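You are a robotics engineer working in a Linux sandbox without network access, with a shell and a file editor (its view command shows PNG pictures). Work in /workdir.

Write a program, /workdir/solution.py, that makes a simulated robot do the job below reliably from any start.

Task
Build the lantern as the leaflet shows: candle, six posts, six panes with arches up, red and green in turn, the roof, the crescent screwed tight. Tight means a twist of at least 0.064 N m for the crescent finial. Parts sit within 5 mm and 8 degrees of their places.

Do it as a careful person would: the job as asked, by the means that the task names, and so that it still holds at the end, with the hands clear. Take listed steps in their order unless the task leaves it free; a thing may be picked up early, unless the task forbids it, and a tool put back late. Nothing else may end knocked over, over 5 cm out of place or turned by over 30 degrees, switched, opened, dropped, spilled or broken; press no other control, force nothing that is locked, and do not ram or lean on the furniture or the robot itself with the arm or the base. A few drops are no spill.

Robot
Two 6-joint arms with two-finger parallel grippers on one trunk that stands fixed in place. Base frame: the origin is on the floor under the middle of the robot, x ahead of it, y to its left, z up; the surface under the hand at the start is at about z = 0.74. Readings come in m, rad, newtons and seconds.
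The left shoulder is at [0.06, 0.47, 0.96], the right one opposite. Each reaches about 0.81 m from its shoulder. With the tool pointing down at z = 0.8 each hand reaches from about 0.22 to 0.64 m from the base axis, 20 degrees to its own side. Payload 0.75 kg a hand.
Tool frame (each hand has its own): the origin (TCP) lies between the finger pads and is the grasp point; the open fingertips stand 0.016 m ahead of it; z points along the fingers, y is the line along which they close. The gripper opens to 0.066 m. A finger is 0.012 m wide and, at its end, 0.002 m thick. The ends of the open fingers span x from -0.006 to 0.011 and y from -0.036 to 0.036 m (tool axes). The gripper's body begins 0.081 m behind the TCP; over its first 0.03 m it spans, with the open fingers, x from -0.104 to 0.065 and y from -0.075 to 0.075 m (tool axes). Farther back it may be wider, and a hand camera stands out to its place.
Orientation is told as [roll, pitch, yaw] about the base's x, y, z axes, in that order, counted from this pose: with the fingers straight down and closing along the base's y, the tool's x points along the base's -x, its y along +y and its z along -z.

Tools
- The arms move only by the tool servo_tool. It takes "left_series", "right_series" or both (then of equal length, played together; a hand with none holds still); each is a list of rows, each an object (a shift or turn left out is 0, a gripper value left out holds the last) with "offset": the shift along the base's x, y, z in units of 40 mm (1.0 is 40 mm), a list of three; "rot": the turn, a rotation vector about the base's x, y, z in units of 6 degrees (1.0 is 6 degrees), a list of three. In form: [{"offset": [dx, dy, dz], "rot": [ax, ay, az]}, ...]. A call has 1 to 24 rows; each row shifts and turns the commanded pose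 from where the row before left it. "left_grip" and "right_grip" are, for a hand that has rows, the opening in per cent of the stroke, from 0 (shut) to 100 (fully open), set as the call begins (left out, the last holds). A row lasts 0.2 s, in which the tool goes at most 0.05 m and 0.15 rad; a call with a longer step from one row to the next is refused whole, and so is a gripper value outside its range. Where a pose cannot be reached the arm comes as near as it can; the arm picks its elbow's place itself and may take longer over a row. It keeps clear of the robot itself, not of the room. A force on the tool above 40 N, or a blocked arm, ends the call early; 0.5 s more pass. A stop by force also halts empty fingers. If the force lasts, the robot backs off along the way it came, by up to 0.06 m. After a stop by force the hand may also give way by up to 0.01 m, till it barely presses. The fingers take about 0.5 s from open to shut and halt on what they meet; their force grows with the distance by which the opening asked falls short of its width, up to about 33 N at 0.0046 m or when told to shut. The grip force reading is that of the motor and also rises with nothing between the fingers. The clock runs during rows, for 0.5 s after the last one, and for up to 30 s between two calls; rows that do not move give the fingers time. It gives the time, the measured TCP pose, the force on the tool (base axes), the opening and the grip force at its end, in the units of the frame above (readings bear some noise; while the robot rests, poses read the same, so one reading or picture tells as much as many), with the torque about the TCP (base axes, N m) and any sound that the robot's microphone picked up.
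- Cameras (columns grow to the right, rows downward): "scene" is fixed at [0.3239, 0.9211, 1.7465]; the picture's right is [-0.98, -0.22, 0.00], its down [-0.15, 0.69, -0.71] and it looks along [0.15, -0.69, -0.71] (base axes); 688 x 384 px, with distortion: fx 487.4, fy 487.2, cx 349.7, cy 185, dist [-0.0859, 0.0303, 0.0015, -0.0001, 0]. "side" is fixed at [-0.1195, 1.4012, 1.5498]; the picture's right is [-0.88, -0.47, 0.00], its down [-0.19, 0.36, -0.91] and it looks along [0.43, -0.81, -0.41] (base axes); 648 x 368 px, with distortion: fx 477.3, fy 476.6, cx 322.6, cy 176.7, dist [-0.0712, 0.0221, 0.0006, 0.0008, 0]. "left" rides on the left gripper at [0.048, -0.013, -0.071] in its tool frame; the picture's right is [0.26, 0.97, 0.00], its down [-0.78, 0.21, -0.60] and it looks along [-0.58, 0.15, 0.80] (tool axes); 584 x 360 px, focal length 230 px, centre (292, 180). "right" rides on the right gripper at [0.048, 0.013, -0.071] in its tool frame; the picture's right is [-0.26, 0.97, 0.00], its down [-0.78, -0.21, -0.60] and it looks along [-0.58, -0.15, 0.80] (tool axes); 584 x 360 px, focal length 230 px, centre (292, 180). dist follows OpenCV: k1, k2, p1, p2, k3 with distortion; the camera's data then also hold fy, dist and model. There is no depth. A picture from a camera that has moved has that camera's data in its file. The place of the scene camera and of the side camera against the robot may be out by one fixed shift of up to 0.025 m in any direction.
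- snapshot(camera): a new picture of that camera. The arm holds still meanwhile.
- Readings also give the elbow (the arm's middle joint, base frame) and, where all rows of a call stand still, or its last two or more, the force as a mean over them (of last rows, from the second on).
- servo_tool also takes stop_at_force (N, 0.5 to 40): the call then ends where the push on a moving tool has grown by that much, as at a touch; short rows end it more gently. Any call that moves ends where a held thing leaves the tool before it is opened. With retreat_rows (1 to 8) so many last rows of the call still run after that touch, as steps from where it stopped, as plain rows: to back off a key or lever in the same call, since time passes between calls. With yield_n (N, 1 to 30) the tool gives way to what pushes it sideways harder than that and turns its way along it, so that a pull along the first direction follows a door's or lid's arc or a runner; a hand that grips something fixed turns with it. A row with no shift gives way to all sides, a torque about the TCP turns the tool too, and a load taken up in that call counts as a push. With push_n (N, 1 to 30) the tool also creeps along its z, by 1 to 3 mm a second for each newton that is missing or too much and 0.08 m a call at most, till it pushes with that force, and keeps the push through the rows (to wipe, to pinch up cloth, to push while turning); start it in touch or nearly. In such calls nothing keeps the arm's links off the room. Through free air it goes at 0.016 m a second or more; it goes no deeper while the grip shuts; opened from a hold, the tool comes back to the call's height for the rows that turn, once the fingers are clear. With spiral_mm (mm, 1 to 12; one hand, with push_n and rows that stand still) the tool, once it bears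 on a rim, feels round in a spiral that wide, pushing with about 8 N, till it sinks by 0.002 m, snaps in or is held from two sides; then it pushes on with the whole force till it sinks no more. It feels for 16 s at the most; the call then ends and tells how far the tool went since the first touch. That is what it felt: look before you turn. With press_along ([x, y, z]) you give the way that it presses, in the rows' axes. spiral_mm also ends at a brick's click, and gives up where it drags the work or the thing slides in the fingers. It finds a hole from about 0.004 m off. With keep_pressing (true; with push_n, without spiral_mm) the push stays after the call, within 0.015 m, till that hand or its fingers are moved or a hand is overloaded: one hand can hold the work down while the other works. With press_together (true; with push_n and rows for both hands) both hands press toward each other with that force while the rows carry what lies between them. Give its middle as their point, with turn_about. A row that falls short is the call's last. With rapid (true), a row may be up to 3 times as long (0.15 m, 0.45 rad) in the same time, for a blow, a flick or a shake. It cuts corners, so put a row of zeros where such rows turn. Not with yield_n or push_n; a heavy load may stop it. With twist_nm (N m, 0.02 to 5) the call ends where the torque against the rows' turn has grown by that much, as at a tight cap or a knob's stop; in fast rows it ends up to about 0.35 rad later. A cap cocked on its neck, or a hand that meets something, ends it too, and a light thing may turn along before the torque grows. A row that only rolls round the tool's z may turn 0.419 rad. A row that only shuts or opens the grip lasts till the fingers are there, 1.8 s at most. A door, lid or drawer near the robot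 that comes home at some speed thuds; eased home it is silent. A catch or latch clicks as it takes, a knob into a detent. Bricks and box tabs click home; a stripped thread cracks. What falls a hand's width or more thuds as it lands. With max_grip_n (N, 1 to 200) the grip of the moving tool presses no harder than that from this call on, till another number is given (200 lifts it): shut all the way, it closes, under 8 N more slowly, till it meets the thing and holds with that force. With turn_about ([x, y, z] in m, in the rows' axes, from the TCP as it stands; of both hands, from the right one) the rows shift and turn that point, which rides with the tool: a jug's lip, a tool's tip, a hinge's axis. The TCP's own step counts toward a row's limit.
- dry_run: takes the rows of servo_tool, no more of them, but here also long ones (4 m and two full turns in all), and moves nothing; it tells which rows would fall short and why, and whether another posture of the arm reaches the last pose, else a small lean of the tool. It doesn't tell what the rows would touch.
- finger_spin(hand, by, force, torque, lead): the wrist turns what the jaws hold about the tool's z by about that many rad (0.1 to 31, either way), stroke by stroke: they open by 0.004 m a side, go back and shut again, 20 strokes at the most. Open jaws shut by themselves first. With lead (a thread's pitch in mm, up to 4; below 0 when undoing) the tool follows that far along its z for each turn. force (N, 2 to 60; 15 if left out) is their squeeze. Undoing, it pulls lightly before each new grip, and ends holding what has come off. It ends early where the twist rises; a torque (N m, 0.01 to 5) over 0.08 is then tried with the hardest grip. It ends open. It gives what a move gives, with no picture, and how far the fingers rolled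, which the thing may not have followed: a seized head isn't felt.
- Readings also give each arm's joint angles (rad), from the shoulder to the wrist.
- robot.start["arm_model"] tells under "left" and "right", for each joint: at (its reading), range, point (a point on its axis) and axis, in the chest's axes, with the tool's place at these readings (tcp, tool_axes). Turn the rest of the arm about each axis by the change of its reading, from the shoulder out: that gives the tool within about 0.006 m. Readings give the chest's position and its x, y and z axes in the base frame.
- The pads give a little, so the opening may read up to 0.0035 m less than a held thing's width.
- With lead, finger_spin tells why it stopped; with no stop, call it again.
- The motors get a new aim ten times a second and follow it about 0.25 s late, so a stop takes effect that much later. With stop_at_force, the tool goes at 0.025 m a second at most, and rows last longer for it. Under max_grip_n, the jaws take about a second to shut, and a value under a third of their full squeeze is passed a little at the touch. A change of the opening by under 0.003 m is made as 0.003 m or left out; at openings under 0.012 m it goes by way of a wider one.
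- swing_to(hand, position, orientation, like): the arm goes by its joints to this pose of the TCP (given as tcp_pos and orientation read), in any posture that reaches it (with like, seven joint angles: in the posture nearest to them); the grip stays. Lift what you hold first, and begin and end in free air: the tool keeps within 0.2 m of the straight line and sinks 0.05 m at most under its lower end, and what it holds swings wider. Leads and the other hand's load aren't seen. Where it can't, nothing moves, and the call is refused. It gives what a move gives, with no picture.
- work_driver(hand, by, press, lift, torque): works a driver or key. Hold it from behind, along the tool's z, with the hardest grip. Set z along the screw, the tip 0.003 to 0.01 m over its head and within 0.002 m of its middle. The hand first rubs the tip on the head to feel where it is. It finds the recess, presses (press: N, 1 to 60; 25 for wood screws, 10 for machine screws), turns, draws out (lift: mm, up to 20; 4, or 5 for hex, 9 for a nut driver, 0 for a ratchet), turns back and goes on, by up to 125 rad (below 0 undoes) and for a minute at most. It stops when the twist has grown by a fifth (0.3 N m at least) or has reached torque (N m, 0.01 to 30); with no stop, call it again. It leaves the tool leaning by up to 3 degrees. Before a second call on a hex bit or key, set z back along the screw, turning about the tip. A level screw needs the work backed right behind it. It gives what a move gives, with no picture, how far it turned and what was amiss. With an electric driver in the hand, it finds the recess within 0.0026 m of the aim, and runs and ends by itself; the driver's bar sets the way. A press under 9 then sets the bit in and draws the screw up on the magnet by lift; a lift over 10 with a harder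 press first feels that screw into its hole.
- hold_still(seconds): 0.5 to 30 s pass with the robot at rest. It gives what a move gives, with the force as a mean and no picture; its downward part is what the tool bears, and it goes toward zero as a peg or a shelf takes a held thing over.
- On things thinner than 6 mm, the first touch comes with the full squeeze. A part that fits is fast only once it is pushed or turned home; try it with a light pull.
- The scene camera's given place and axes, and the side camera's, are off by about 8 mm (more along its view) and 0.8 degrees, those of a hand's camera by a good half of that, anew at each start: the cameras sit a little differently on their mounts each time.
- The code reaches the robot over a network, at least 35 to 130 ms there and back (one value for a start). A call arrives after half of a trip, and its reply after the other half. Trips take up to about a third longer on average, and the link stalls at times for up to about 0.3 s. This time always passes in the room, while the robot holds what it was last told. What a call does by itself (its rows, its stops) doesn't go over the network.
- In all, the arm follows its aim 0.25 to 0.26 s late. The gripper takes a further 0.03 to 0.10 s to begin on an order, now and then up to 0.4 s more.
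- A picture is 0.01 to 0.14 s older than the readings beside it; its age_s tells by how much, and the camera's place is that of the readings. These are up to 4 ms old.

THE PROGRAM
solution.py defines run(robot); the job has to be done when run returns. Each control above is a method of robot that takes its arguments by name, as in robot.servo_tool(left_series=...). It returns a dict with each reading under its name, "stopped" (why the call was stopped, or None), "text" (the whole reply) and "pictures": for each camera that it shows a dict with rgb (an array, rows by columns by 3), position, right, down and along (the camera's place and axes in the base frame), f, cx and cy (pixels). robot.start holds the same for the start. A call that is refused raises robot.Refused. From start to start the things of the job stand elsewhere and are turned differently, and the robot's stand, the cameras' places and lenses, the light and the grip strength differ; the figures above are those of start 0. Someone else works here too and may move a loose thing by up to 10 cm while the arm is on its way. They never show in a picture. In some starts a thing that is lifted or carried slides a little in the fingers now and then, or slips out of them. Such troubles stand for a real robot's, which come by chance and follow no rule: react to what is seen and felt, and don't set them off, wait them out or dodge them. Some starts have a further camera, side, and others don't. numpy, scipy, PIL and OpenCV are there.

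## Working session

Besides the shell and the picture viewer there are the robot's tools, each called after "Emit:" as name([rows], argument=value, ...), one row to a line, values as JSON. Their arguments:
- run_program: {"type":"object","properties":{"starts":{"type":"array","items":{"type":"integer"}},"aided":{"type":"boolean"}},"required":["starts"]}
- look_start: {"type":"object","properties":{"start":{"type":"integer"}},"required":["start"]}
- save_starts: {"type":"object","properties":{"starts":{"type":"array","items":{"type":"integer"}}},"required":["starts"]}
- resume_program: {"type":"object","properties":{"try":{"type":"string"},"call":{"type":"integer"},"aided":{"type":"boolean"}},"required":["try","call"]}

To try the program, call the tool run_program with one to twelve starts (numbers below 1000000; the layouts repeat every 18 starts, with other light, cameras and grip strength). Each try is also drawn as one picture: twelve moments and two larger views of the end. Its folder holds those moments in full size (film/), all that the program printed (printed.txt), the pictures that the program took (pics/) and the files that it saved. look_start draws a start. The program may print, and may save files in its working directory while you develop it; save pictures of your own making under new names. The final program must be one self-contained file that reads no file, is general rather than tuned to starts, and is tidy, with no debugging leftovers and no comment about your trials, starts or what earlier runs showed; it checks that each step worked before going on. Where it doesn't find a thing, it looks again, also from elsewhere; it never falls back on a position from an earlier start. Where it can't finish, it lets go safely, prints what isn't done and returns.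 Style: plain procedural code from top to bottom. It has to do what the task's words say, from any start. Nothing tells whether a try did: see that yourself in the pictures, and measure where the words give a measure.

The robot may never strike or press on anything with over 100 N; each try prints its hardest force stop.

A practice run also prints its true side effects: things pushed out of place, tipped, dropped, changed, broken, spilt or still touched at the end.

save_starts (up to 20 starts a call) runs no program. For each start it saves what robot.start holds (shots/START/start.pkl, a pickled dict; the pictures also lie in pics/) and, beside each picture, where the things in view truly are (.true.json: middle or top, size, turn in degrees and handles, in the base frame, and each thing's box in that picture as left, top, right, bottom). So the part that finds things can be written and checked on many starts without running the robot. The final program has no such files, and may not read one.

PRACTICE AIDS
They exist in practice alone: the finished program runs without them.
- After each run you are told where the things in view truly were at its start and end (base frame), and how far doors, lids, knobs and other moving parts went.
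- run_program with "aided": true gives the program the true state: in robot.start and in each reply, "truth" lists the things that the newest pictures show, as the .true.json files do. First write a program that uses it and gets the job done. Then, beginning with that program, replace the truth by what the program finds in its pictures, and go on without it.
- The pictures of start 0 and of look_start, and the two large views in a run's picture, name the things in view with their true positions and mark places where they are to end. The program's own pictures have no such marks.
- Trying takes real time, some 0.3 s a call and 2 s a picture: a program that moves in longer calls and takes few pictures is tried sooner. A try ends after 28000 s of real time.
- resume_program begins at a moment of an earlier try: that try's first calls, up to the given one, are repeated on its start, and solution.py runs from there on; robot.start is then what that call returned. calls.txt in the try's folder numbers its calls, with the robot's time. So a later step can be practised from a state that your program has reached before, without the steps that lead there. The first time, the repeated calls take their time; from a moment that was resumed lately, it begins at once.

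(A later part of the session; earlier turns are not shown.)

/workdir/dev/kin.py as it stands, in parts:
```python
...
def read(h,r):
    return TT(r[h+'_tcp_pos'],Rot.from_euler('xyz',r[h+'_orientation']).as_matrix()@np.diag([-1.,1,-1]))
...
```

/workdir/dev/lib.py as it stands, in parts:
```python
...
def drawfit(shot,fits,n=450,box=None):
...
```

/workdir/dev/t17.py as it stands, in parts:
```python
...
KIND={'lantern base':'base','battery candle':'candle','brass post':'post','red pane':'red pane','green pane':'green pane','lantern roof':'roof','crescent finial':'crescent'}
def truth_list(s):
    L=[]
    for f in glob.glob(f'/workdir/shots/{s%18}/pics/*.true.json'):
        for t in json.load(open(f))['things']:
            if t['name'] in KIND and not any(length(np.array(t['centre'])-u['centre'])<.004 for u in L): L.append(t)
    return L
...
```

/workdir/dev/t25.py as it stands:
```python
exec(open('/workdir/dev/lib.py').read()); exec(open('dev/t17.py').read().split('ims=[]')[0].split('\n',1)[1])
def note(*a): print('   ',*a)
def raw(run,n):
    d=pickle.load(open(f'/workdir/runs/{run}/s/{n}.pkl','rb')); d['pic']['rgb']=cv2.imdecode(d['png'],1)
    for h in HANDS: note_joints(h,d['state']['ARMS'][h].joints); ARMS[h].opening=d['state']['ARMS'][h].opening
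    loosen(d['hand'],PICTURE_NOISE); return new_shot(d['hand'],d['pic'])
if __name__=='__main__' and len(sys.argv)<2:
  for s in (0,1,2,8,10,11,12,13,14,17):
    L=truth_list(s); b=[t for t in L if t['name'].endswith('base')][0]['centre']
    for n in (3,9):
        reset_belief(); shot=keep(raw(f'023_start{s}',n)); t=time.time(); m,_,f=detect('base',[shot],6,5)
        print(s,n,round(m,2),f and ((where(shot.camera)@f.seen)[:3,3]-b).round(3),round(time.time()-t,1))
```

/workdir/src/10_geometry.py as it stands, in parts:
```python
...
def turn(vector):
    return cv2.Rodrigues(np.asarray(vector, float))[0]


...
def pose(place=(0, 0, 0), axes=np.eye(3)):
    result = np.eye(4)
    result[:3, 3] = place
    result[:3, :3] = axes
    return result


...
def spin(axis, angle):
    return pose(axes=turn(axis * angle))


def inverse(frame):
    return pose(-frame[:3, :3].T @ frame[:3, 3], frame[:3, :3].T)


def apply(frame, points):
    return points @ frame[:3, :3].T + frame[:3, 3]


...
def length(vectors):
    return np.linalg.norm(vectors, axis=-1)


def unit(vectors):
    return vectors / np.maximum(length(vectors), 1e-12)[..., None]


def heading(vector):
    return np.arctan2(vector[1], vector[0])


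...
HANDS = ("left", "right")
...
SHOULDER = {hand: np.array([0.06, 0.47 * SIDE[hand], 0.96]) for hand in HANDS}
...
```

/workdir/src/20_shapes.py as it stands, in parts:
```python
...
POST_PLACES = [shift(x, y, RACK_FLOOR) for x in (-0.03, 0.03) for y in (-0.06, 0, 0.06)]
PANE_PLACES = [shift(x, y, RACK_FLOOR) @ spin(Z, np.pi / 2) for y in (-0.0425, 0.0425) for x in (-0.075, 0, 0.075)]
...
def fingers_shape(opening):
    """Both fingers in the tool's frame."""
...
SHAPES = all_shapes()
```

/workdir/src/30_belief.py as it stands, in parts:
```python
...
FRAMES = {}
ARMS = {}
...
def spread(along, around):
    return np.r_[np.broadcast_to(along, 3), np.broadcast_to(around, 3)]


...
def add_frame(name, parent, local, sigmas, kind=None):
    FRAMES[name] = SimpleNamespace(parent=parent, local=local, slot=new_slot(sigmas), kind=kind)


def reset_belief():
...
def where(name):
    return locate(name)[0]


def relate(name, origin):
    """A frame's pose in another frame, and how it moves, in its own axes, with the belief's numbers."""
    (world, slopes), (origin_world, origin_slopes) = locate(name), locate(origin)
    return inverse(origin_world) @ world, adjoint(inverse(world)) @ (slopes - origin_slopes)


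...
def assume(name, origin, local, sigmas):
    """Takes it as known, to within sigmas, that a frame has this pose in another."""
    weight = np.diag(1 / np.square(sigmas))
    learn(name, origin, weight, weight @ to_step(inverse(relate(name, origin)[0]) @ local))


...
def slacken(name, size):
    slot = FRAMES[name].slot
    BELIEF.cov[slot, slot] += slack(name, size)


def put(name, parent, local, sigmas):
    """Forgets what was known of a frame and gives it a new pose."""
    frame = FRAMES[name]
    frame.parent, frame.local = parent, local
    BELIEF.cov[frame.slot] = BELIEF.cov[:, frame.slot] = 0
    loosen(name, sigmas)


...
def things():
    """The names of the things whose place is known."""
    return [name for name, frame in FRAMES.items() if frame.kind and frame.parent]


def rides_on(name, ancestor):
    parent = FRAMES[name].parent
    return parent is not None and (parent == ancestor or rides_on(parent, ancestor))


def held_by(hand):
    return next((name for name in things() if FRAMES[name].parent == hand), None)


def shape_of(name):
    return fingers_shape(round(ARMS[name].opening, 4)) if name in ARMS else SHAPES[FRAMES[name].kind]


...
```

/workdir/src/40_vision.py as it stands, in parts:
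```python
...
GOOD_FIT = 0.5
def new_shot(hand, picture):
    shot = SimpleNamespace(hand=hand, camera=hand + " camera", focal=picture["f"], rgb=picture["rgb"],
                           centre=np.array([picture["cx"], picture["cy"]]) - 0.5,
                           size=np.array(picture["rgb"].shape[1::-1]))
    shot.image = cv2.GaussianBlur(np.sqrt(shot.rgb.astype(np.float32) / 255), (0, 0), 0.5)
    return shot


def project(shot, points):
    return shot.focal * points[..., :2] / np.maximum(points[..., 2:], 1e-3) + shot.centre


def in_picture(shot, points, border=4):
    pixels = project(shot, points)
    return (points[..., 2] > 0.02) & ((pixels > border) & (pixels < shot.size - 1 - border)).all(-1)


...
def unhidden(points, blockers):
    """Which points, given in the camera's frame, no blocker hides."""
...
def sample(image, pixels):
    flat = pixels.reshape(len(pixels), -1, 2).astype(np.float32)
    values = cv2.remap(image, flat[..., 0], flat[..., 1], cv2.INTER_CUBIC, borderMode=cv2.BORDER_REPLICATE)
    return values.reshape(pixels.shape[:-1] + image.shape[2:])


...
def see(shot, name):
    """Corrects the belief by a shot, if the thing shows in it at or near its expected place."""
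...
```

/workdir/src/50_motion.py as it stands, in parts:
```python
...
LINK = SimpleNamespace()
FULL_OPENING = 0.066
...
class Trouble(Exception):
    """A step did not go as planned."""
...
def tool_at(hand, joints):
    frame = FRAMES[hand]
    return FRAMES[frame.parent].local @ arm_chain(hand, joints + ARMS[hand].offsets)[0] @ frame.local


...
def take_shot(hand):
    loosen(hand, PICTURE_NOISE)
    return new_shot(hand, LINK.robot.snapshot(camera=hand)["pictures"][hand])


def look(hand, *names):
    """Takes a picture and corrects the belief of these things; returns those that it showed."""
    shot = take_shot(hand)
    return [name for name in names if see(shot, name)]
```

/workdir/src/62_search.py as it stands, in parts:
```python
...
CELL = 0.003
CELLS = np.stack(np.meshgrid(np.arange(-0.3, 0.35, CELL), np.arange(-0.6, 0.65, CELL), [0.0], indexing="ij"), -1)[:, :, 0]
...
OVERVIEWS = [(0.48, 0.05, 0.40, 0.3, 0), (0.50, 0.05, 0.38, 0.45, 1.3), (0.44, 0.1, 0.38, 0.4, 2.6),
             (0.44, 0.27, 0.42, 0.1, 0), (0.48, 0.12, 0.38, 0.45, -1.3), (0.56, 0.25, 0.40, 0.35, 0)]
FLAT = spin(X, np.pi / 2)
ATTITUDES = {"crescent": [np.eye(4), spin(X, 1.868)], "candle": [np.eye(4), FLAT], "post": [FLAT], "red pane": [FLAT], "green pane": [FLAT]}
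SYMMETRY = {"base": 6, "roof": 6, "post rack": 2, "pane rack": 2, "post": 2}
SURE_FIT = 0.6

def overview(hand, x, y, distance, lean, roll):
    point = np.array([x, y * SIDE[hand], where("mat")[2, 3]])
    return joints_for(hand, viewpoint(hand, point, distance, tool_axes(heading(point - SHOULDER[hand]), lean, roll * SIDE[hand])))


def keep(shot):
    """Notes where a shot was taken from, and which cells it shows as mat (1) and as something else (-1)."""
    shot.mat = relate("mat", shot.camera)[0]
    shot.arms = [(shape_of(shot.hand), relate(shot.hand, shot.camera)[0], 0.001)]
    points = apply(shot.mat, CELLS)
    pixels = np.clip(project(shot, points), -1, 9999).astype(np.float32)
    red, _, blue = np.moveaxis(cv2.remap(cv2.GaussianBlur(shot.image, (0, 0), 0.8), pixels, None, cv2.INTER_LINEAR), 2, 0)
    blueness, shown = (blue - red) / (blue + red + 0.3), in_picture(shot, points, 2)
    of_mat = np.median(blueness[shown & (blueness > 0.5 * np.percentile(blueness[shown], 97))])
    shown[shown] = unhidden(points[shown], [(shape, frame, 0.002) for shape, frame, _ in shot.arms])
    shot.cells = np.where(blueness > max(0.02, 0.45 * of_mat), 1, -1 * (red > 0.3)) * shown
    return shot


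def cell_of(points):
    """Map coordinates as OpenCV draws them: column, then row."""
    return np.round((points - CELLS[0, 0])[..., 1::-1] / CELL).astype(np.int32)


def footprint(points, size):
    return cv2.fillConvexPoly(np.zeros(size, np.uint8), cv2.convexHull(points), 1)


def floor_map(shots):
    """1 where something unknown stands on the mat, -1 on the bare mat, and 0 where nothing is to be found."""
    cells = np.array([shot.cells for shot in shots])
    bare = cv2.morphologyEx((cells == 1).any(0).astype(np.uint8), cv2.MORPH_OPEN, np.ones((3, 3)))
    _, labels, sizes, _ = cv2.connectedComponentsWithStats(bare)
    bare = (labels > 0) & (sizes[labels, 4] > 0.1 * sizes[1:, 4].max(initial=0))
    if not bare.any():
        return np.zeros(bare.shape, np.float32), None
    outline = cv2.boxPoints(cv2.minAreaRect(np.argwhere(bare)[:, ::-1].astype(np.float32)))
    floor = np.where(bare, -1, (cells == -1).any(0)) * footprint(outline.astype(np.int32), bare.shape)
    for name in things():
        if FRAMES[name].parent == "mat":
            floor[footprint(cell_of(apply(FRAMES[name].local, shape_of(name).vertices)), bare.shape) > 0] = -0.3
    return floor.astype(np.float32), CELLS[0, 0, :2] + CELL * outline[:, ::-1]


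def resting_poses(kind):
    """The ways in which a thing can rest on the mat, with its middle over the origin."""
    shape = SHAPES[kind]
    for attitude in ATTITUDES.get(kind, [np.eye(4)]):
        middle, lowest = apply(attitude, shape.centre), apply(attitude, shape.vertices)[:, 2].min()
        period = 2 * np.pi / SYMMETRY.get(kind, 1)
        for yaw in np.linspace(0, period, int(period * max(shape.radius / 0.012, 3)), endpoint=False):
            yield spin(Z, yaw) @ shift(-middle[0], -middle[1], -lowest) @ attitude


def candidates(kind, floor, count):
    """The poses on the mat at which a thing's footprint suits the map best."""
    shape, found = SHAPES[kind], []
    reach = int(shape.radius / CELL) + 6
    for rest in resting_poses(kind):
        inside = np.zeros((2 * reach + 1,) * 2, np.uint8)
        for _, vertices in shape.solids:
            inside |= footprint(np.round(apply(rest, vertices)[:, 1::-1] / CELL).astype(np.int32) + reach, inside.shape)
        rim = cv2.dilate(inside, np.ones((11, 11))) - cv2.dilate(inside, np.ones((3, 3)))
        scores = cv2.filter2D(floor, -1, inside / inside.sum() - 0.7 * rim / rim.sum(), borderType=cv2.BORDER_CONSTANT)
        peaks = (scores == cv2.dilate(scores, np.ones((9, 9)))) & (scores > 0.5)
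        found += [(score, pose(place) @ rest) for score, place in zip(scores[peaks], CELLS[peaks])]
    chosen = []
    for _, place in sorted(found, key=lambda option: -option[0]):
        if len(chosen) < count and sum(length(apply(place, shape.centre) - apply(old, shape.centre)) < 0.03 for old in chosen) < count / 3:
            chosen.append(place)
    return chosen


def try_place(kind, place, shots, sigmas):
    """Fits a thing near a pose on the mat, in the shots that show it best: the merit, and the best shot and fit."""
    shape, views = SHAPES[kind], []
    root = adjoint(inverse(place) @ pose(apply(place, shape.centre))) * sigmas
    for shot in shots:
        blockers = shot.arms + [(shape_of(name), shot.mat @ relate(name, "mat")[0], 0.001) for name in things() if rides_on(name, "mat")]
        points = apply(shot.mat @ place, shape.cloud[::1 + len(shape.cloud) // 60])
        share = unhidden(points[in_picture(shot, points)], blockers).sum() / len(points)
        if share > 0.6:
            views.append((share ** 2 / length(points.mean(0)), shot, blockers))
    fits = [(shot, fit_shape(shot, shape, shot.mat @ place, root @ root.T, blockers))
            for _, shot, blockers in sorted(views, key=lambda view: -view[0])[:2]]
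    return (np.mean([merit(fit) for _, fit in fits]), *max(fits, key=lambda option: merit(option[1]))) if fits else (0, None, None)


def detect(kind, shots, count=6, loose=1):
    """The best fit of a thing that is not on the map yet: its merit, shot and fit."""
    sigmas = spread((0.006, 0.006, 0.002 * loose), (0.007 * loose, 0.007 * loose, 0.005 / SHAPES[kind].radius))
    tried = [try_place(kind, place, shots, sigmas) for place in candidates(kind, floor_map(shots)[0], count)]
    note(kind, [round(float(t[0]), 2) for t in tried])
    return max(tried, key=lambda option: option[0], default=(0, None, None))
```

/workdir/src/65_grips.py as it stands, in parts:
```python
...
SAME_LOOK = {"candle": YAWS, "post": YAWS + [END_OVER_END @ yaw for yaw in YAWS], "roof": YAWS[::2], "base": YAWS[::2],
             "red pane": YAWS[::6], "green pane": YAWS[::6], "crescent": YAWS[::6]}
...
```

```bash
cd /workdir; python3 - <<'EOF'
p='src/62_search.py'; s=open(p).read()
a=s.index('def keep('); b=s.index('def cell_of')
s=s[:a]+'''def lay_out(shot):
    """Notes where a shot was taken from, and which cells it shows as mat (1) and as something else (-1)."""
    mount = FRAMES[shot.camera].local
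    shot.mat = inverse(tool_at(shot.hand, shot.joints) @ mount) @ where("mat")
    shot.fingers = [(fingers_shape(FULL_OPENING), inverse(mount), 0.002)]
    points = apply(shot.mat, CELLS)
    pixels = np.clip(project(shot, points), -1, 9999).astype(np.float32)
    red, _, blue = np.moveaxis(cv2.remap(cv2.GaussianBlur(shot.image, (0, 0), 0.8), pixels, None, cv2.INTER_LINEAR), 2, 0)
    blueness, shown = (blue - red) / (blue + red + 0.3), in_picture(shot, points, 2)
    of_mat = np.percentile(blueness[shown], 95)
    shown[shown] = unhidden(points[shown], shot.fingers)
    shot.cells = np.where(blueness > max(0.02, 0.4 * of_mat), 1, -1 * (red > 0.3)) * shown
    return shot


'''+s[b:]
s=s.replace('shot.arms + [','shot.fingers + [')
s+='''

def place_on_mat(name, shot, fit):
    """Puts a thing where a fit has found it, resting on the mat."""
    shape, found = shape_of(name), inverse(shot.mat) @ fit.seen
    rests = [spin(Z, heading(found[:3, 0])) @ attitude for attitude in ATTITUDES.get(FRAMES[name].kind, [np.eye(4)])]
    rest = found @ np.eye(4) if name.startswith(("post ", "candle")) and abs(found[2, 2]) < 0.7 else max(rests, key=lambda rest: np.trace(rest.T @ found))
    middle, eye = apply(found, shape.centre), inverse(shot.mat)[:3, 3]
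    height = apply(rest, shape.centre)[2] - apply(rest, shape.vertices)[:, 2].min()
    middle = eye + (middle - eye) * (height - eye[2]) / (middle[2] - eye[2])
    put(name, "mat", pose(middle - apply(rest, shape.centre)) @ rest, spread(0.0003, 0.002 if abs(rest[2, 2]) > 0.99 else 0.02))
    slacken(name, 0.003)


def redness(name, shots):
    """How much redder than green a pane's faces look."""
    colours = [np.zeros((0, 3))]
    for shot in shots:
        seen = shot.mat @ relate(name, "mat")[0]
        points = apply(seen, np.array([[x, 0, z] for x in (-0.012, 0.012) for z in (0.03, 0.04, 0.05, 0.08, 0.1)]))
        others = [(shape_of(other), shot.mat @ relate(other, "mat")[0], 0.004) for other in things() if other != name]
        clear = in_picture(shot, points) & unhidden(points, shot.fingers + others)
        if clear.any() and abs(seen[:3, 1] @ unit(points[0])) > 0.3:
            colours.append(sample(shot.image, project(shot, points[clear])[None])[0])
    colours = np.vstack(colours)
    return np.median(colours[:, 0] - colours[:, 1]) if len(colours) else 0.0


def survey():
    """Looks over the mat with both hands, learns each arm's errors from the base, and finds all things."""
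    for name in ("base", "roof", "post rack", "pane rack", "candle", "crescent"):
        add_frame(name, None, np.eye(4), np.zeros(6), name)
    shots = []
    for hand in HANDS:
        sighted = False
        for view in OVERVIEWS:
            travel(hand, overview(hand, *view))
            shot = take_shot(hand)
            shots.append(shot)
            see(shot, hand)
            if not sighted:
                known, FRAMES["base"].parent = FRAMES["base"].parent, None
                worth, _, fit = detect("base", [lay_out(shot)], loose=5)
                FRAMES["base"].parent, sighted = known, worth > SURE_FIT
                if sighted and not known:
                    place_on_mat("base", shot, fit)
                    slacken("base", 0.02)
                if sighted:
                    seen = max((fit.seen @ same for same in SAME_LOOK["base"]), key=lambda seen: np.trace(seen.T @ relate("base", shot.camera)[0]))
                    assume("base", shot.camera, seen, spread(0.003, 0.02))
            if sighted:
                see(shot, "base")
        park(hand)
    shots = [lay_out(shot) for shot in shots]
    for name in ("roof", "post rack", "pane rack", "candle", "crescent"):
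        worth, shot, fit = detect(name, shots)
        if worth > GOOD_FIT:
            place_on_mat(name, shot, fit)
        if name == "post rack":
            for index, place in enumerate(POST_PLACES):
                add_frame(f"post {index}", name, place, spread((0.0005, 0.0005, 0.0002), (0.025, 0.025, 0.02)), "post")
        if name == "pane rack":
            panes = [f"pane {index}" for index in range(6)]
            for pane, place in zip(panes, PANE_PLACES):
                add_frame(pane, name, place, spread((0.0007, 0.0005, 0.0002), (0.03, 0.005, 0.02)), "green pane")
            note(np.round([redness(pane, shots) for pane in panes], 2))
            for pane in sorted(panes, key=lambda pane: redness(pane, shots))[3:]:
                FRAMES[pane].kind = "red pane"
    return shots
'''
open(p,'w').write(s)
p='src/50_motion.py'; s=open(p).read()
s=s.replace('''    return new_shot(hand, LINK.robot.snapshot(camera=hand)["pictures"][hand])''','''    return new_shot(hand, LINK.robot.snapshot(camera=hand)["pictures"][hand])''')
open(p,'w').write(s)
p='src/40_vision.py'; s=open(p).read()
s=s.replace('shot = SimpleNamespace(hand=hand, camera=hand + " camera",','shot = SimpleNamespace(hand=hand, camera=hand + " camera", joints=ARMS[hand].joints,')
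open(p,'w').write(s)
p='src/30_belief.py'; s=open(p).read()
s=s.replace('if frame.kind and frame.parent]','if frame.kind and any(rides_on(name, root) for root in ("mat", *HANDS))]')
open(p,'w').write(s)
EOF
cat > dev/t26.py <<'EOF'
import sys; A=sys.argv[1:]; sys.argv+=['x']
exec(open('/workdir/dev/t25.py').read())
V=[]
def note(*a): V.append(a)
def travel(*a): pass
def park(*a): pass
ims=[]
for s in map(int,A):
    it=iter(range(3,15)); take_shot=lambda h:raw(f'023_start{s}',next(it)); reset_belief(); raw(f'023_start{s}',1); LINK.lenses={h:SimpleNamespace(focal=230) for h in HANDS}; V.clear()
    t=time.time(); shots=survey(); L=truth_list(s); E={}
    for n in things():
        k=FRAMES[n].kind
        if 'rack' in k: continue
        c=apply(where(n),SHAPES[k].centre); d=min((np.array(u['centre'])-c for u in L if KIND[u['name']]==k),key=length); E[k[-4:]]=max(E.get(k[-4:],0),round(float(length(d[:2]))*1e3))
    fl,o=floor_map(shots); print(s,round(time.time()-t),E,'mat',o.min(0).round(2),o.max(0).round(2),'\n   ',*[(v[0][:6],sorted(v[1])[::-1][:4]) if len(v)>1 else v[0] for v in V if str(v[0])!='base'])
    P={n:FRAMES[n].parent for n in things()}
    for n in P: FRAMES[n].parent=None
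    ims.append(((floor_map(shots)[0]+1)*127).astype(np.uint8)[::-1,::-1])
ims+=[ims[0]*0]*(-len(ims)%3); cv2.imwrite('/tmp/s.png',np.vstack([np.hstack(ims[i:i+3]) for i in range(0,len(ims),3)]))
EOF
python3 dev/t26.py 0 1 2 8 10 11 12 13 14 17
```

```text
0 6 {'base': 5, 'roof': 3, 'ndle': 6, 'cent': 3, 'post': 4, 'pane': 8} mat [-0.09 -0.38] [0.25 0.47] 
    ('roof', [0.74, 0.74, 0.31, 0.29]) ('post r', [0.61, 0.59, 0.39, 0.39]) ('pane r', [0.54, 0.54, 0.22, 0.21]) [ 0.2  -0.02  0.17 -0.03  0.21 -0.07] ('candle', [0.77, 0.76, 0.19, 0.19]) ('cresce', [0.76, 0.76, 0.03, 0.03])
1 6 {'base': 1, 'roof': 3, 'ndle': 1, 'cent': 0, 'post': 3, 'pane': 3} mat [-0.15 -0.32] [0.22 0.55] 
    ('roof', [0.68, 0.68, 0.24, 0.24]) ('post r', [0.62, 0.62, 0.42, 0.39]) ('pane r', [0.61, 0.61, 0.32, 0.29]) [-0.04  0.14 -0.03  0.11 -0.03  0.16] ('candle', [0.71, 0.71, 0.21, 0.19]) ('cresce', [0.78, 0.35, 0.0, 0.0])
2 6 {'base': 3, 'roof': 1, 'ndle': 3, 'post': 5, 'pane': 5} mat [-0.2  -0.33] [0.17 0.54] 
    ('roof', [0.78, 0.78, 0.26, 0.25]) ('post r', [0.66, 0.65, 0.44, 0.44]) ('pane r', [0.71, 0.71]) [ 0.14 -0.03  0.19 -0.05  0.11 -0.11] ('candle', [0.76, 0.76, 0.0, 0.0]) ('cresce', [0.14, 0.06, 0.04, 0.0])
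8 6 {'base': 2, 'roof': 10, 'ndle': 2, 'cent': 3, 'post': 3, 'pane': 1} mat [-0.16 -0.42] [0.22 0.43] 
    ('roof', [0.79, 0.79, 0.33, 0.32]) ('post r', [0.69, 0.69, 0.49, 0.42]) ('pane r', [0.72, 0.72, 0.48, 0.33]) [ 0.    0.17 -0.08  0.   -0.06  0.19] ('candle', [0.77, 0.76, 0.27, 0.27]) ('cresce', [0.81, 0.78, 0.18, 0.18])
10 6 {'base': 3, 'roof': 1, 'ndle': 5, 'post': 7, 'pane': 5} mat [-0.19 -0.33] [0.16 0.52] 
    ('roof', [0.76, 0.76, 0.33, 0.31]) ('post r', [0.67, 0.49, 0.42, 0.33]) ('pane r', [0.66, 0.66, 0.0, 0.0]) [-0.1   0.12 -0.06  0.22 -0.02  0.16] ('candle', [0.76, 0.75, 0.22, 0.19]) ('cresce', [0.48, 0.41, 0.07, 0.07])
11 6 {'base': 2, 'roof': 0, 'ndle': 2, 'post': 2, 'pane': 5} mat [-0.09 -0.33] [0.24 0.52] 
    ('roof', [0.77, 0.77, 0.35, 0.34]) ('post r', [0.65, 0.61, 0.45, 0.43]) ('pane r', [0.6, 0.6, 0.31, 0.29]) [-0.08  0.17 -0.07  0.16 -0.05  0.18] ('candle', [0.76, 0.75, 0.22, 0.22]) ('cresce', [0.32, 0.18, 0.18, 0.15])
12 6 {'base': 11, 'roof': 11, 'ndle': 10, 'post': 9, 'pane': 14} mat [-0.15 -0.4 ] [0.22 0.46] 
    ('roof', [0.7, 0.7, 0.29, 0.28]) ('post r', [0.64, 0.64, 0.48, 0.48]) ('pane r', [0.66, 0.65, 0.38]) [-0.1   0.16 -0.03  0.12 -0.04  0.17] ('candle', [0.73, 0.73, 0.25, 0.25]) ('cresce', [0.4, 0.38, 0.09, 0.08])
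13 6 {'base': 3, 'roof': 3, 'ndle': 3, 'cent': 18, 'post': 3, 'pane': 4} mat [-0.14 -0.41] [0.25 0.46] 
    ('roof', [0.81, 0.81, 0.32, 0.31]) ('post r', [0.69, 0.69, 0.54, 0.5]) ('pane r', [0.71, 0.71, 0.22]) [ 0.18 -0.06  0.12 -0.1   0.18  0.  ] ('candle', [0.76, 0.76, 0.35, 0.18]) ('cresce', [0.53, 0.52, 0.29, 0.18])
14 6 {'base': 8, 'roof': 7, 'ndle': 8, 'post': 7, 'pane': 12} mat [-0.13 -0.38] [0.22 0.47] 
    ('roof', [0.75, 0.75, 0.25, 0.24]) ('post r', [0.63, 0.63, 0.48, 0.48]) ('pane r', [0.63, 0.62]) [-0.02  0.18 -0.07  0.12 -0.03  0.19] ('candle', [0.78, 0.78, 0.12, 0.11]) ('cresce', [0.49, 0.49, 0.14, 0.13])
17 6 {'base': 11, 'roof': 10, 'ndle': 8, 'cent': 10, 'post': 8, 'pane': 13} mat [-0.09 -0.39] [0.25 0.46] 
    ('roof', [0.81, 0.81, 0.31, 0.31]) ('post r', [0.67, 0.67, 0.51, 0.51]) ('pane r', [0.61, 0.61, 0.32, 0.28]) [-0.05  0.22 -0.07  0.17 -0.04  0.21] ('candle', [0.78, 0.77, 0.23, 0.23]) ('cresce', [0.84, 0.47, 0.39, 0.39])
```

View /tmp/s.png

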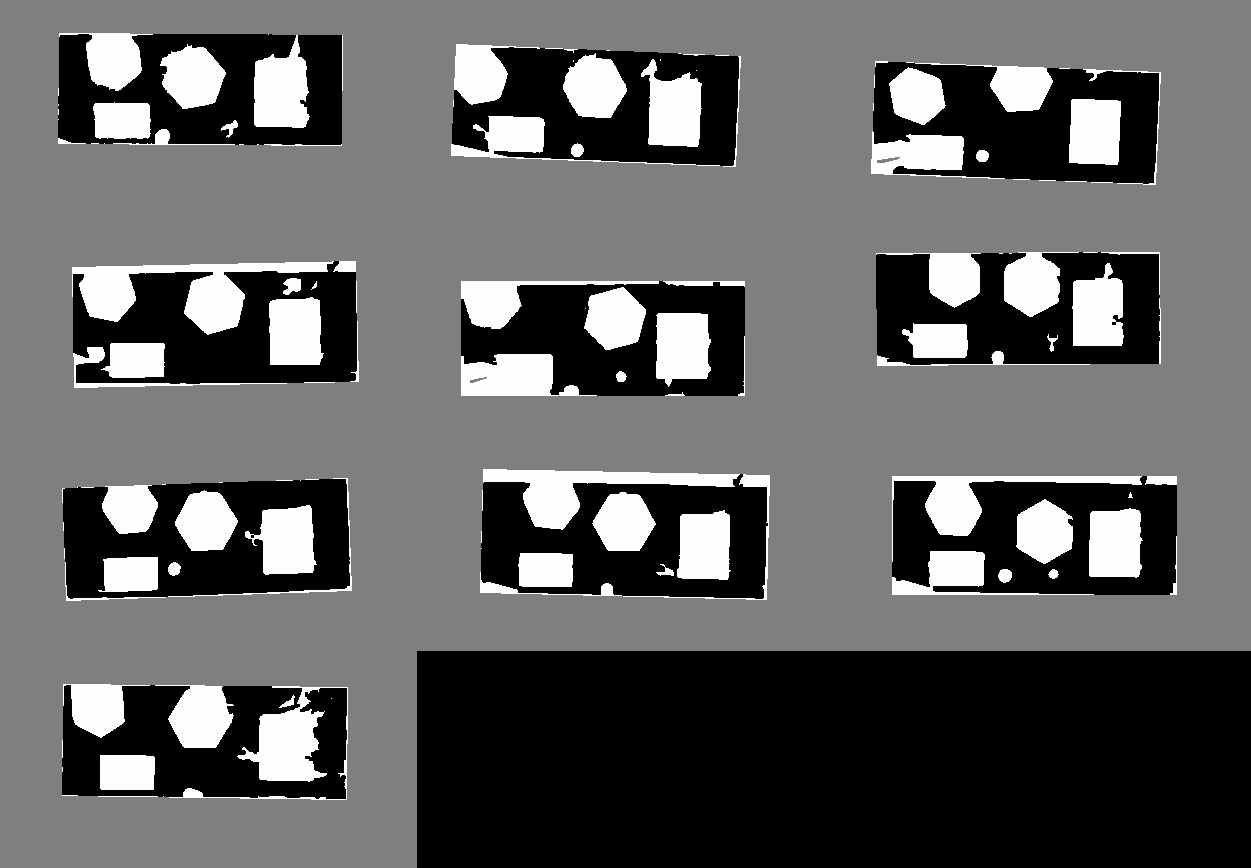

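```bash
cd /workdir; python3 - <<'EOF'
p='src/62_search.py'; s=open(p).read()
s=s.replace('''    bare = cv2.morphologyEx((cells == 1).any(0).astype(np.uint8), cv2.MORPH_OPEN, np.ones((3, 3)))
''','''    bare = cv2.morphologyEx(((cells == 1).sum(0) > 0.25 * (cells == -1).sum(0)).astype(np.uint8), cv2.MORPH_OPEN, np.ones((3, 3)))
''')
s=s.replace("def detect(kind, shots, count=6, loose=1):","def detect(kind, shots, loose=1):")
s=s.replace("candidates(kind, floor_map(shots)[0], count)]","candidates(kind, floor_map(shots)[0], 36 if kind == \"crescent\" else 9)]")
s=s.replace("(scores > 0.5)","(scores > 0.3)")
open(p,'w').write(s)
EOF
cat >> dev/t26.py <<'EOF'
EOF
sed -i 's/^    P={n/    FRAMES["crescent"].parent=None; w,sh,f=detect("crescent",shots); D_.append(drawfit(sh,[f],240,np.r_[np.maximum(f.edges.pixels.mean(0)-24,0),f.edges.pixels.mean(0)+24]))\n&/; s/^ims=\[\]/ims=[];D_=[]/' dev/t26.py
cat >> dev/t26.py <<'EOF'
D_=[cv2.resize(d,(240,240)) for d in D_]; D_+=[D_[0]*0]*(-len(D_)%5); cv2.imwrite('/tmp/s2.png',np.vstack([np.hstack(D_[i:i+5]) for i in range(0,len(D_),5)])[...,::-1])
EOF
python3 dev/t26.py 0 1 2 8 10 11 12 13 14 17 | sed 's/.*cresce/   /' | paste - -
```

```text
0 9 {'base': 4, 'roof': 3, 'ndle': 5, 'cent': 3, 'post': 4, 'pane': 8} mat [-0.08 -0.37] [0.25 0.47] 	   ', [0.76, 0.35, 0.35, 0.33])
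1 8 {'base': 1, 'roof': 3, 'ndle': 0, 'cent': 0, 'post': 3, 'pane': 3} mat [-0.15 -0.32] [0.22 0.55] 	   ', [0.78, 0.78, 0.39, 0.39])
2 9 {'base': 3, 'roof': 1, 'ndle': 3, 'post': 5, 'pane': 5} mat [-0.2  -0.33] [0.16 0.54] 	   ', [0.4, 0.37, 0.37, 0.35])
8 8 {'base': 2, 'roof': 10, 'ndle': 2, 'cent': 3, 'post': 3, 'pane': 2} mat [-0.15 -0.42] [0.19 0.43] 	   ', [0.79, 0.65, 0.59, 0.57])
10 10 {'base': 3, 'roof': 1, 'ndle': 5, 'cent': 1, 'post': 4, 'pane': 5} mat [-0.19 -0.33] [0.15 0.52] 	   ', [0.79, 0.79, 0.78, 0.78])
11 8 {'base': 2, 'roof': 1, 'ndle': 2, 'cent': 527, 'post': 2, 'pane': 4} mat [-0.09 -0.32] [0.24 0.52] 	   ', [0.59, 0.56, 0.56, 0.53])
12 8 {'base': 11, 'roof': 11, 'ndle': 10, 'post': 9, 'pane': 14} mat [-0.15 -0.4 ] [0.22 0.46] 	   ', [0.36, 0.36, 0.36, 0.36])
13 8 {'base': 3, 'roof': 1, 'ndle': 3, 'cent': 2, 'post': 3, 'pane': 4} mat [-0.14 -0.4 ] [0.21 0.46] 	   ', [0.84, 0.55, 0.54, 0.54])
14 8 {'base': 8, 'roof': 7, 'ndle': 8, 'cent': 8, 'post': 7, 'pane': 11} mat [-0.14 -0.38] [0.21 0.48] 	   ', [0.78, 0.78, 0.78, 0.78])
17 10 {'base': 11, 'roof': 10, 'ndle': 8, 'cent': 10, 'post': 8, 'pane': 13} mat [-0.09 -0.39] [0.25 0.46] 	   ', [0.84, 0.84, 0.51, 0.51])
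```

View /tmp/s2.png

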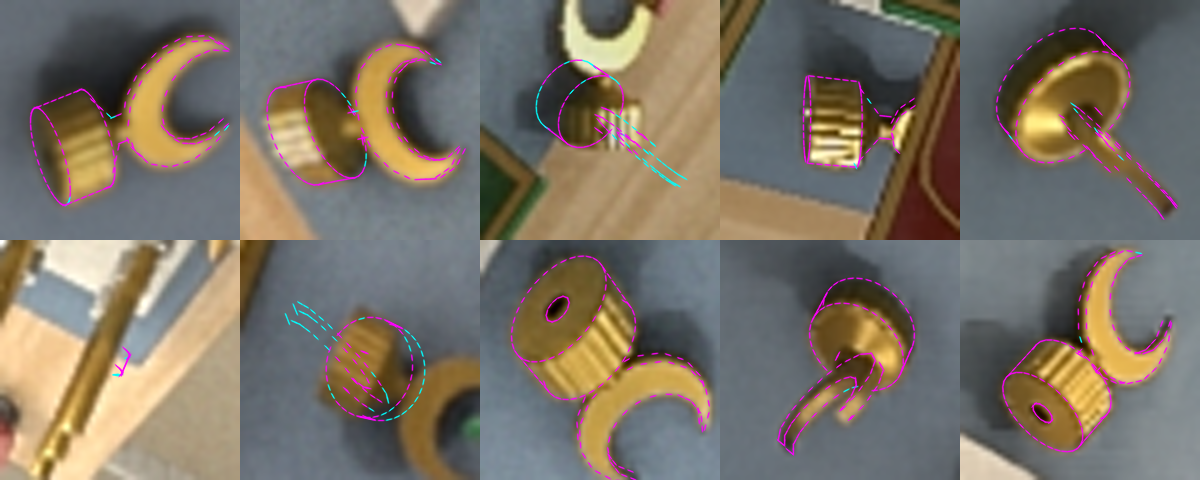

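```bash
cd /workdir; python3 - <<'EOF'
p='src/62_search.py'; s=open(p).read()
a=s.index('def resting_poses'); b=s.index('def try_place')
s=s[:a]+'''def resting(shape, axes, place=(0, 0, 0)):
    """The pose of a shape that rests on the mat with these axes, its middle over a place."""
    middle = axes[:3, :3] @ shape.centre
    return pose((place[0] - middle[0], place[1] - middle[1], -(shape.vertices @ axes[2, :3]).min()), axes[:3, :3])


def candidates(shape, attitude, symmetry, floor):
    """The poses on the mat at which a shape's footprint suits the map best: a few turns at each of a few places."""
    found, reach, period = [], int(shape.radius / CELL) + 6, 2 * np.pi / symmetry
    for yaw in np.linspace(0, period, 1 + int(period * max(shape.radius / 0.012, 3)), endpoint=False):
        rest = resting(shape, spin(Z, yaw) @ attitude)
        inside = np.zeros((2 * reach + 1,) * 2, np.uint8)
        for _, vertices in shape.solids:
            inside |= footprint(np.round(apply(rest, vertices)[:, 1::-1] / CELL).astype(np.int32) + reach, inside.shape)
        rim = cv2.dilate(inside, np.ones((11, 11))) - cv2.dilate(inside, np.ones((3, 3)))
        scores = cv2.filter2D(floor, -1, inside / inside.sum() - 0.7 * rim / rim.sum(), borderType=cv2.BORDER_CONSTANT)
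        peaks = (scores == cv2.dilate(scores, np.ones((9, 9)))) & (scores > 0.3)
        found += [(score, place, rest) for score, place in zip(scores[peaks], CELLS[peaks])]
    chosen, turns = [], 10 if symmetry == 1 else 3
    for _, place, rest in sorted(found, key=lambda option: -option[0]):
        if len(chosen) < 4 * turns and sum(length(place - old) < 0.03 for old, _ in chosen) < turns:
            chosen.append((place, rest))
    return [pose(place) @ rest for place, rest in chosen]


'''+s[b:]
a=s.index('def detect'); b=s.index('def redness')
s=s[:a]+'''def detect(kind, shots, loose=1):
    """Fits a thing that is not on the map yet: the best merit, and the poses in its shot's camera and on the mat."""
    shape, floor, best = SHAPES[kind], floor_map(shots)[0], (0, None, None)
    sigmas = spread((0.006, 0.006, 0.002 * loose), (0.007 * loose, 0.007 * loose, 0.005 / shape.radius))
    for attitude, symmetry in ATTITUDES[kind]:
        for place in candidates(shape, attitude, symmetry, floor):
            worth, shot, fit = try_place(kind, place, shots, sigmas)
            if worth > best[0]:
                found, eye = inverse(shot.mat) @ fit.seen, inverse(shot.mat)[:3, 3]
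                rest = resting(shape, spin(Z, heading((found @ inverse(attitude))[:3, 0])) @ attitude)
                ray = apply(found, shape.centre) - eye
                best = (worth, fit.seen, resting(shape, rest, eye + ray * (apply(rest, shape.centre)[2] - eye[2]) / ray[2]))
    note("detect", kind, best[0])
    return best


def put_on_mat(name, place, size):
    put(name, "mat", place, spread(0.0002, 0.002 if place[2, 2] > 0.99 else 0.02))
    slacken(name, size)


'''+s[b:]
a=s.index('ATTITUDES ='); b=s.index('SURE_FIT =')
s=s[:a]+'''UPRIGHT = np.eye(4)
# How a thing can rest on the mat, and how often it then looks the same in a full turn.
ATTITUDES = {"base": [(UPRIGHT, 6)], "roof": [(UPRIGHT, 6)], "post rack": [(UPRIGHT, 2)], "pane rack": [(UPRIGHT, 2)],
             "candle": [(UPRIGHT, 12), (FLAT, 1)], "crescent": [(UPRIGHT, 2), (spin(X, 1.868), 1)],
             "post": [(FLAT, 2)], "red pane": [(FLAT, 1)], "green pane": [(FLAT, 1)]}
'''+s[b:]
s=s.replace("if share > 0.6:","if share > 0.6 and length(points.mean(0)) < 0.35 + 4 * shape.radius:")
a=s.index('def survey')
s=s[:a]+'''def take_overview(hand, view):
    travel(hand, overview(hand, *view), FULL_OPENING)
    return take_shot(hand)


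def sight_base(shot):
    """Looks for the base all over a shot whose arm is not yet known to be true; tells whether it is there."""
    frame = FRAMES["base"]
    parent, frame.parent = frame.parent, None
    worth, seen, place = detect("base", [lay_out(shot)], loose=5)
    frame.parent = parent
    if worth < SURE_FIT:
        return False
    if parent is None:
        put_on_mat("base", place, 0.02)
    expected = relate("base", shot.camera)[0]
    seen = max((seen @ same for same in SAME_LOOK["base"]), key=lambda option: np.trace(option[:3, :3].T @ expected[:3, :3]))
    assume("base", shot.camera, seen, spread(0.003, 0.02))
    return True


def calibrate(hand):
    """Learns an arm's errors from the base and its own fingers, as seen in all overviews; returns those shots."""
    shots, sightings = [], 0
    for index, view in enumerate(OVERVIEWS + MORE_OVERVIEWS):
        if index >= len(OVERVIEWS) and sightings >= 3:
            break
        shots.append(take_overview(hand, view))
        if index % 3 == 0:
            see(shots[-1], hand)
        if sightings or sight_base(shots[-1]):
            sightings += see(shots[-1], "base")
    park(hand)
    if not sightings:
        raise Trouble(f"the {hand} hand's camera does not find the base")
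    return shots


def search(name, shots=()):
    """Finds a thing anywhere on the mat: in these shots, or else in new ones from more and more places."""
    kind, last, shots = FRAMES[name].kind, where(name)[:3, 3], list(shots)
    FRAMES[name].parent = None
    hands = sorted((hand for hand in HANDS if not held_by(hand)), key=lambda hand: length(last - SHOULDER[hand]))
    rounds = [(hand, views[first:first + 3]) for views in (OVERVIEWS, MORE_OVERVIEWS) for hand in hands for first in (0, 3)]
    for hand, views in [(None, [])] * bool(shots) + rounds:
        shots += [lay_out(take_overview(hand, view)) for view in views]
        worth, _, place = detect(kind, shots)
        if worth > (GOOD_FIT if kind.endswith("rack") else SURE_FIT):
            put_on_mat(name, place, 0.003)
            return
    raise Trouble(f"the {kind} is nowhere to be seen")


def survey():
    """Looks over the mat with both hands and finds all things."""
    for name in ("base", "roof", "post rack", "pane rack", "candle", "crescent"):
        add_frame(name, None, np.eye(4), np.zeros(6), name)
    shots = [shot for hand in HANDS for shot in calibrate(hand)]
    shots = [lay_out(shot) for shot in shots]
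    JOB.mat_outline = floor_map(shots)[1]
    for name in ("roof", "post rack", "pane rack"):
        search(name, shots)
    panes = [f"pane {index}" for index in range(6)]
    for index, pane in enumerate(panes):
        add_frame(f"post {index}", "post rack", POST_PLACES[index], spread((0.0005, 0.0005, 0.0002), (0.025, 0.025, 0.02)), "post")
        add_frame(pane, "pane rack", PANE_PLACES[index], spread((0.0007, 0.0005, 0.0002), (0.03, 0.005, 0.02)), "green pane")
    for pane in sorted(panes, key=lambda pane: redness(pane, shots))[3:]:
        FRAMES[pane].kind = "red pane"
    for name in ("candle", "crescent"):
        search(name, shots)
    return shots
'''
s=s.replace('FLAT = spin','''MORE_OVERVIEWS = [(0.32, 0.02, 0.38, 0.1, 0.5), (0.58, 0.05, 0.38, 0.55, 0.6), (0.36, 0.2, 0.38, 0.3, 2.6),
                  (0.58, 0.2, 0.36, 0.6, 2.2), (0.5, 0.42, 0.4, 0.2, 0.8), (0.32, 0.38, 0.4, 0.0, -1.5)]
FLAT = spin''')
open(p,'w').write(s)
EOF
echo 'JOB = SimpleNamespace()' > src/80_steps.py
sed -i 's/^    FRAMES\["crescent"\].*$//; /^D_=/d' dev/t26.py; sed -i 's/^    fl,o=floor_map.*$/    fl,o=floor_map(shots); print(s,round(time.time()-t),E,o.min(0).round(2),o.max(0).round(2),[round(float(v[2]),2) for v in V])/; s/^    t=time.time(); shots=survey();/    t=time.time(); MORE_OVERVIEWS.clear(); shots=survey();/' dev/t26.py
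python3 dev/t26.py 0 1 2 8 10 11 12 13 14 17
```

```text
0 14 {'base': 5, 'roof': 3, 'ndle': 5, 'cent': 3, 'post': 4, 'pane': 8} [-0.08 -0.38] [0.25 0.48] [0.81, 0.72, 0.74, 0.61, 0.54, 0.78, 0.76]
1 13 {'base': 0, 'roof': 1, 'ndle': 0, 'cent': 1, 'post': 2, 'pane': 3} [-0.15 -0.32] [0.22 0.55] [0.77, 0.73, 0.68, 0.62, 0.61, 0.71, 0.78]
2 12 {'base': 4, 'roof': 2, 'ndle': 4, 'cent': 3, 'post': 9, 'pane': 5} [-0.2  -0.33] [0.16 0.54] [0.82, 0.32, 0.78, 0.78, 0.65, 0.71, 0.76, 0.75]
8 10 {'base': 2, 'roof': 9, 'ndle': 2, 'cent': 3, 'post': 4, 'pane': 2} [-0.15 -0.42] [0.19 0.43] [0.78, 0.82, 0.79, 0.69, 0.72, 0.77, 0.83]
10 12 {'base': 4, 'roof': 0, 'ndle': 5, 'cent': 2, 'post': 7, 'pane': 6} [-0.19 -0.33] [0.15 0.52] [0.78, 0.79, 0.76, 0.67, 0.66, 0.76, 0.79]
11 12 {'base': 3, 'roof': 2, 'ndle': 3, 'cent': 3, 'post': 3, 'pane': 5} [-0.09 -0.32] [0.24 0.52] [0.81, 0.78, 0.77, 0.65, 0.63, 0.76, 0.8]
12 11 {'base': 12, 'roof': 12, 'ndle': 10, 'cent': 13, 'post': 9, 'pane': 15} [-0.15 -0.4 ] [0.22 0.46] [0.74, 0.75, 0.7, 0.64, 0.66, 0.73, 0.82]
13 10 {'base': 3, 'roof': 1, 'ndle': 4, 'cent': 3, 'post': 3, 'pane': 4} [-0.14 -0.4 ] [0.21 0.46] [0.83, 0.81, 0.81, 0.69, 0.71, 0.76, 0.84]
14 9 {'base': 8, 'roof': 7, 'ndle': 8, 'cent': 8, 'post': 7, 'pane': 11} [-0.14 -0.38] [0.21 0.48] [0.81, 0.76, 0.76, 0.63, 0.63, 0.77, 0.78]Traceback (most recent call last):
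  File "/workdir/dev/t26.py", line 10, in <module>
    t=time.time(); MORE_OVERVIEWS.clear(); shots=survey(); L=truth_list(s); E={}
                                                 ~~~~~~^^
  File "/workdir/src/62_search.py", line 202, in survey
    search(name, shots)
    ~~~~~~^^^^^^^^^^^^^
  File "/workdir/src/62_search.py", line 186, in search
    shots += [lay_out(take_overview(hand, view)) for view in views]
                      ~~~~~~~~~~~~~^^^^^^^^^^^^
  File "/workdir/src/62_search.py", line 143, in take_overview
    return take_shot(hand)
  File "/workdir/dev/t26.py", line 9, in <lambda>
    it=iter(range(3,15)); take_shot=lambda h:raw(f'023_start{s}',next(it)); reset_belief(); raw(f'023_start{s}',1); LINK.lenses={h:SimpleNamespace(focal=230) for h in HANDS}; V.clear()
                                                                 ~~~~^^^^
StopIteration
```

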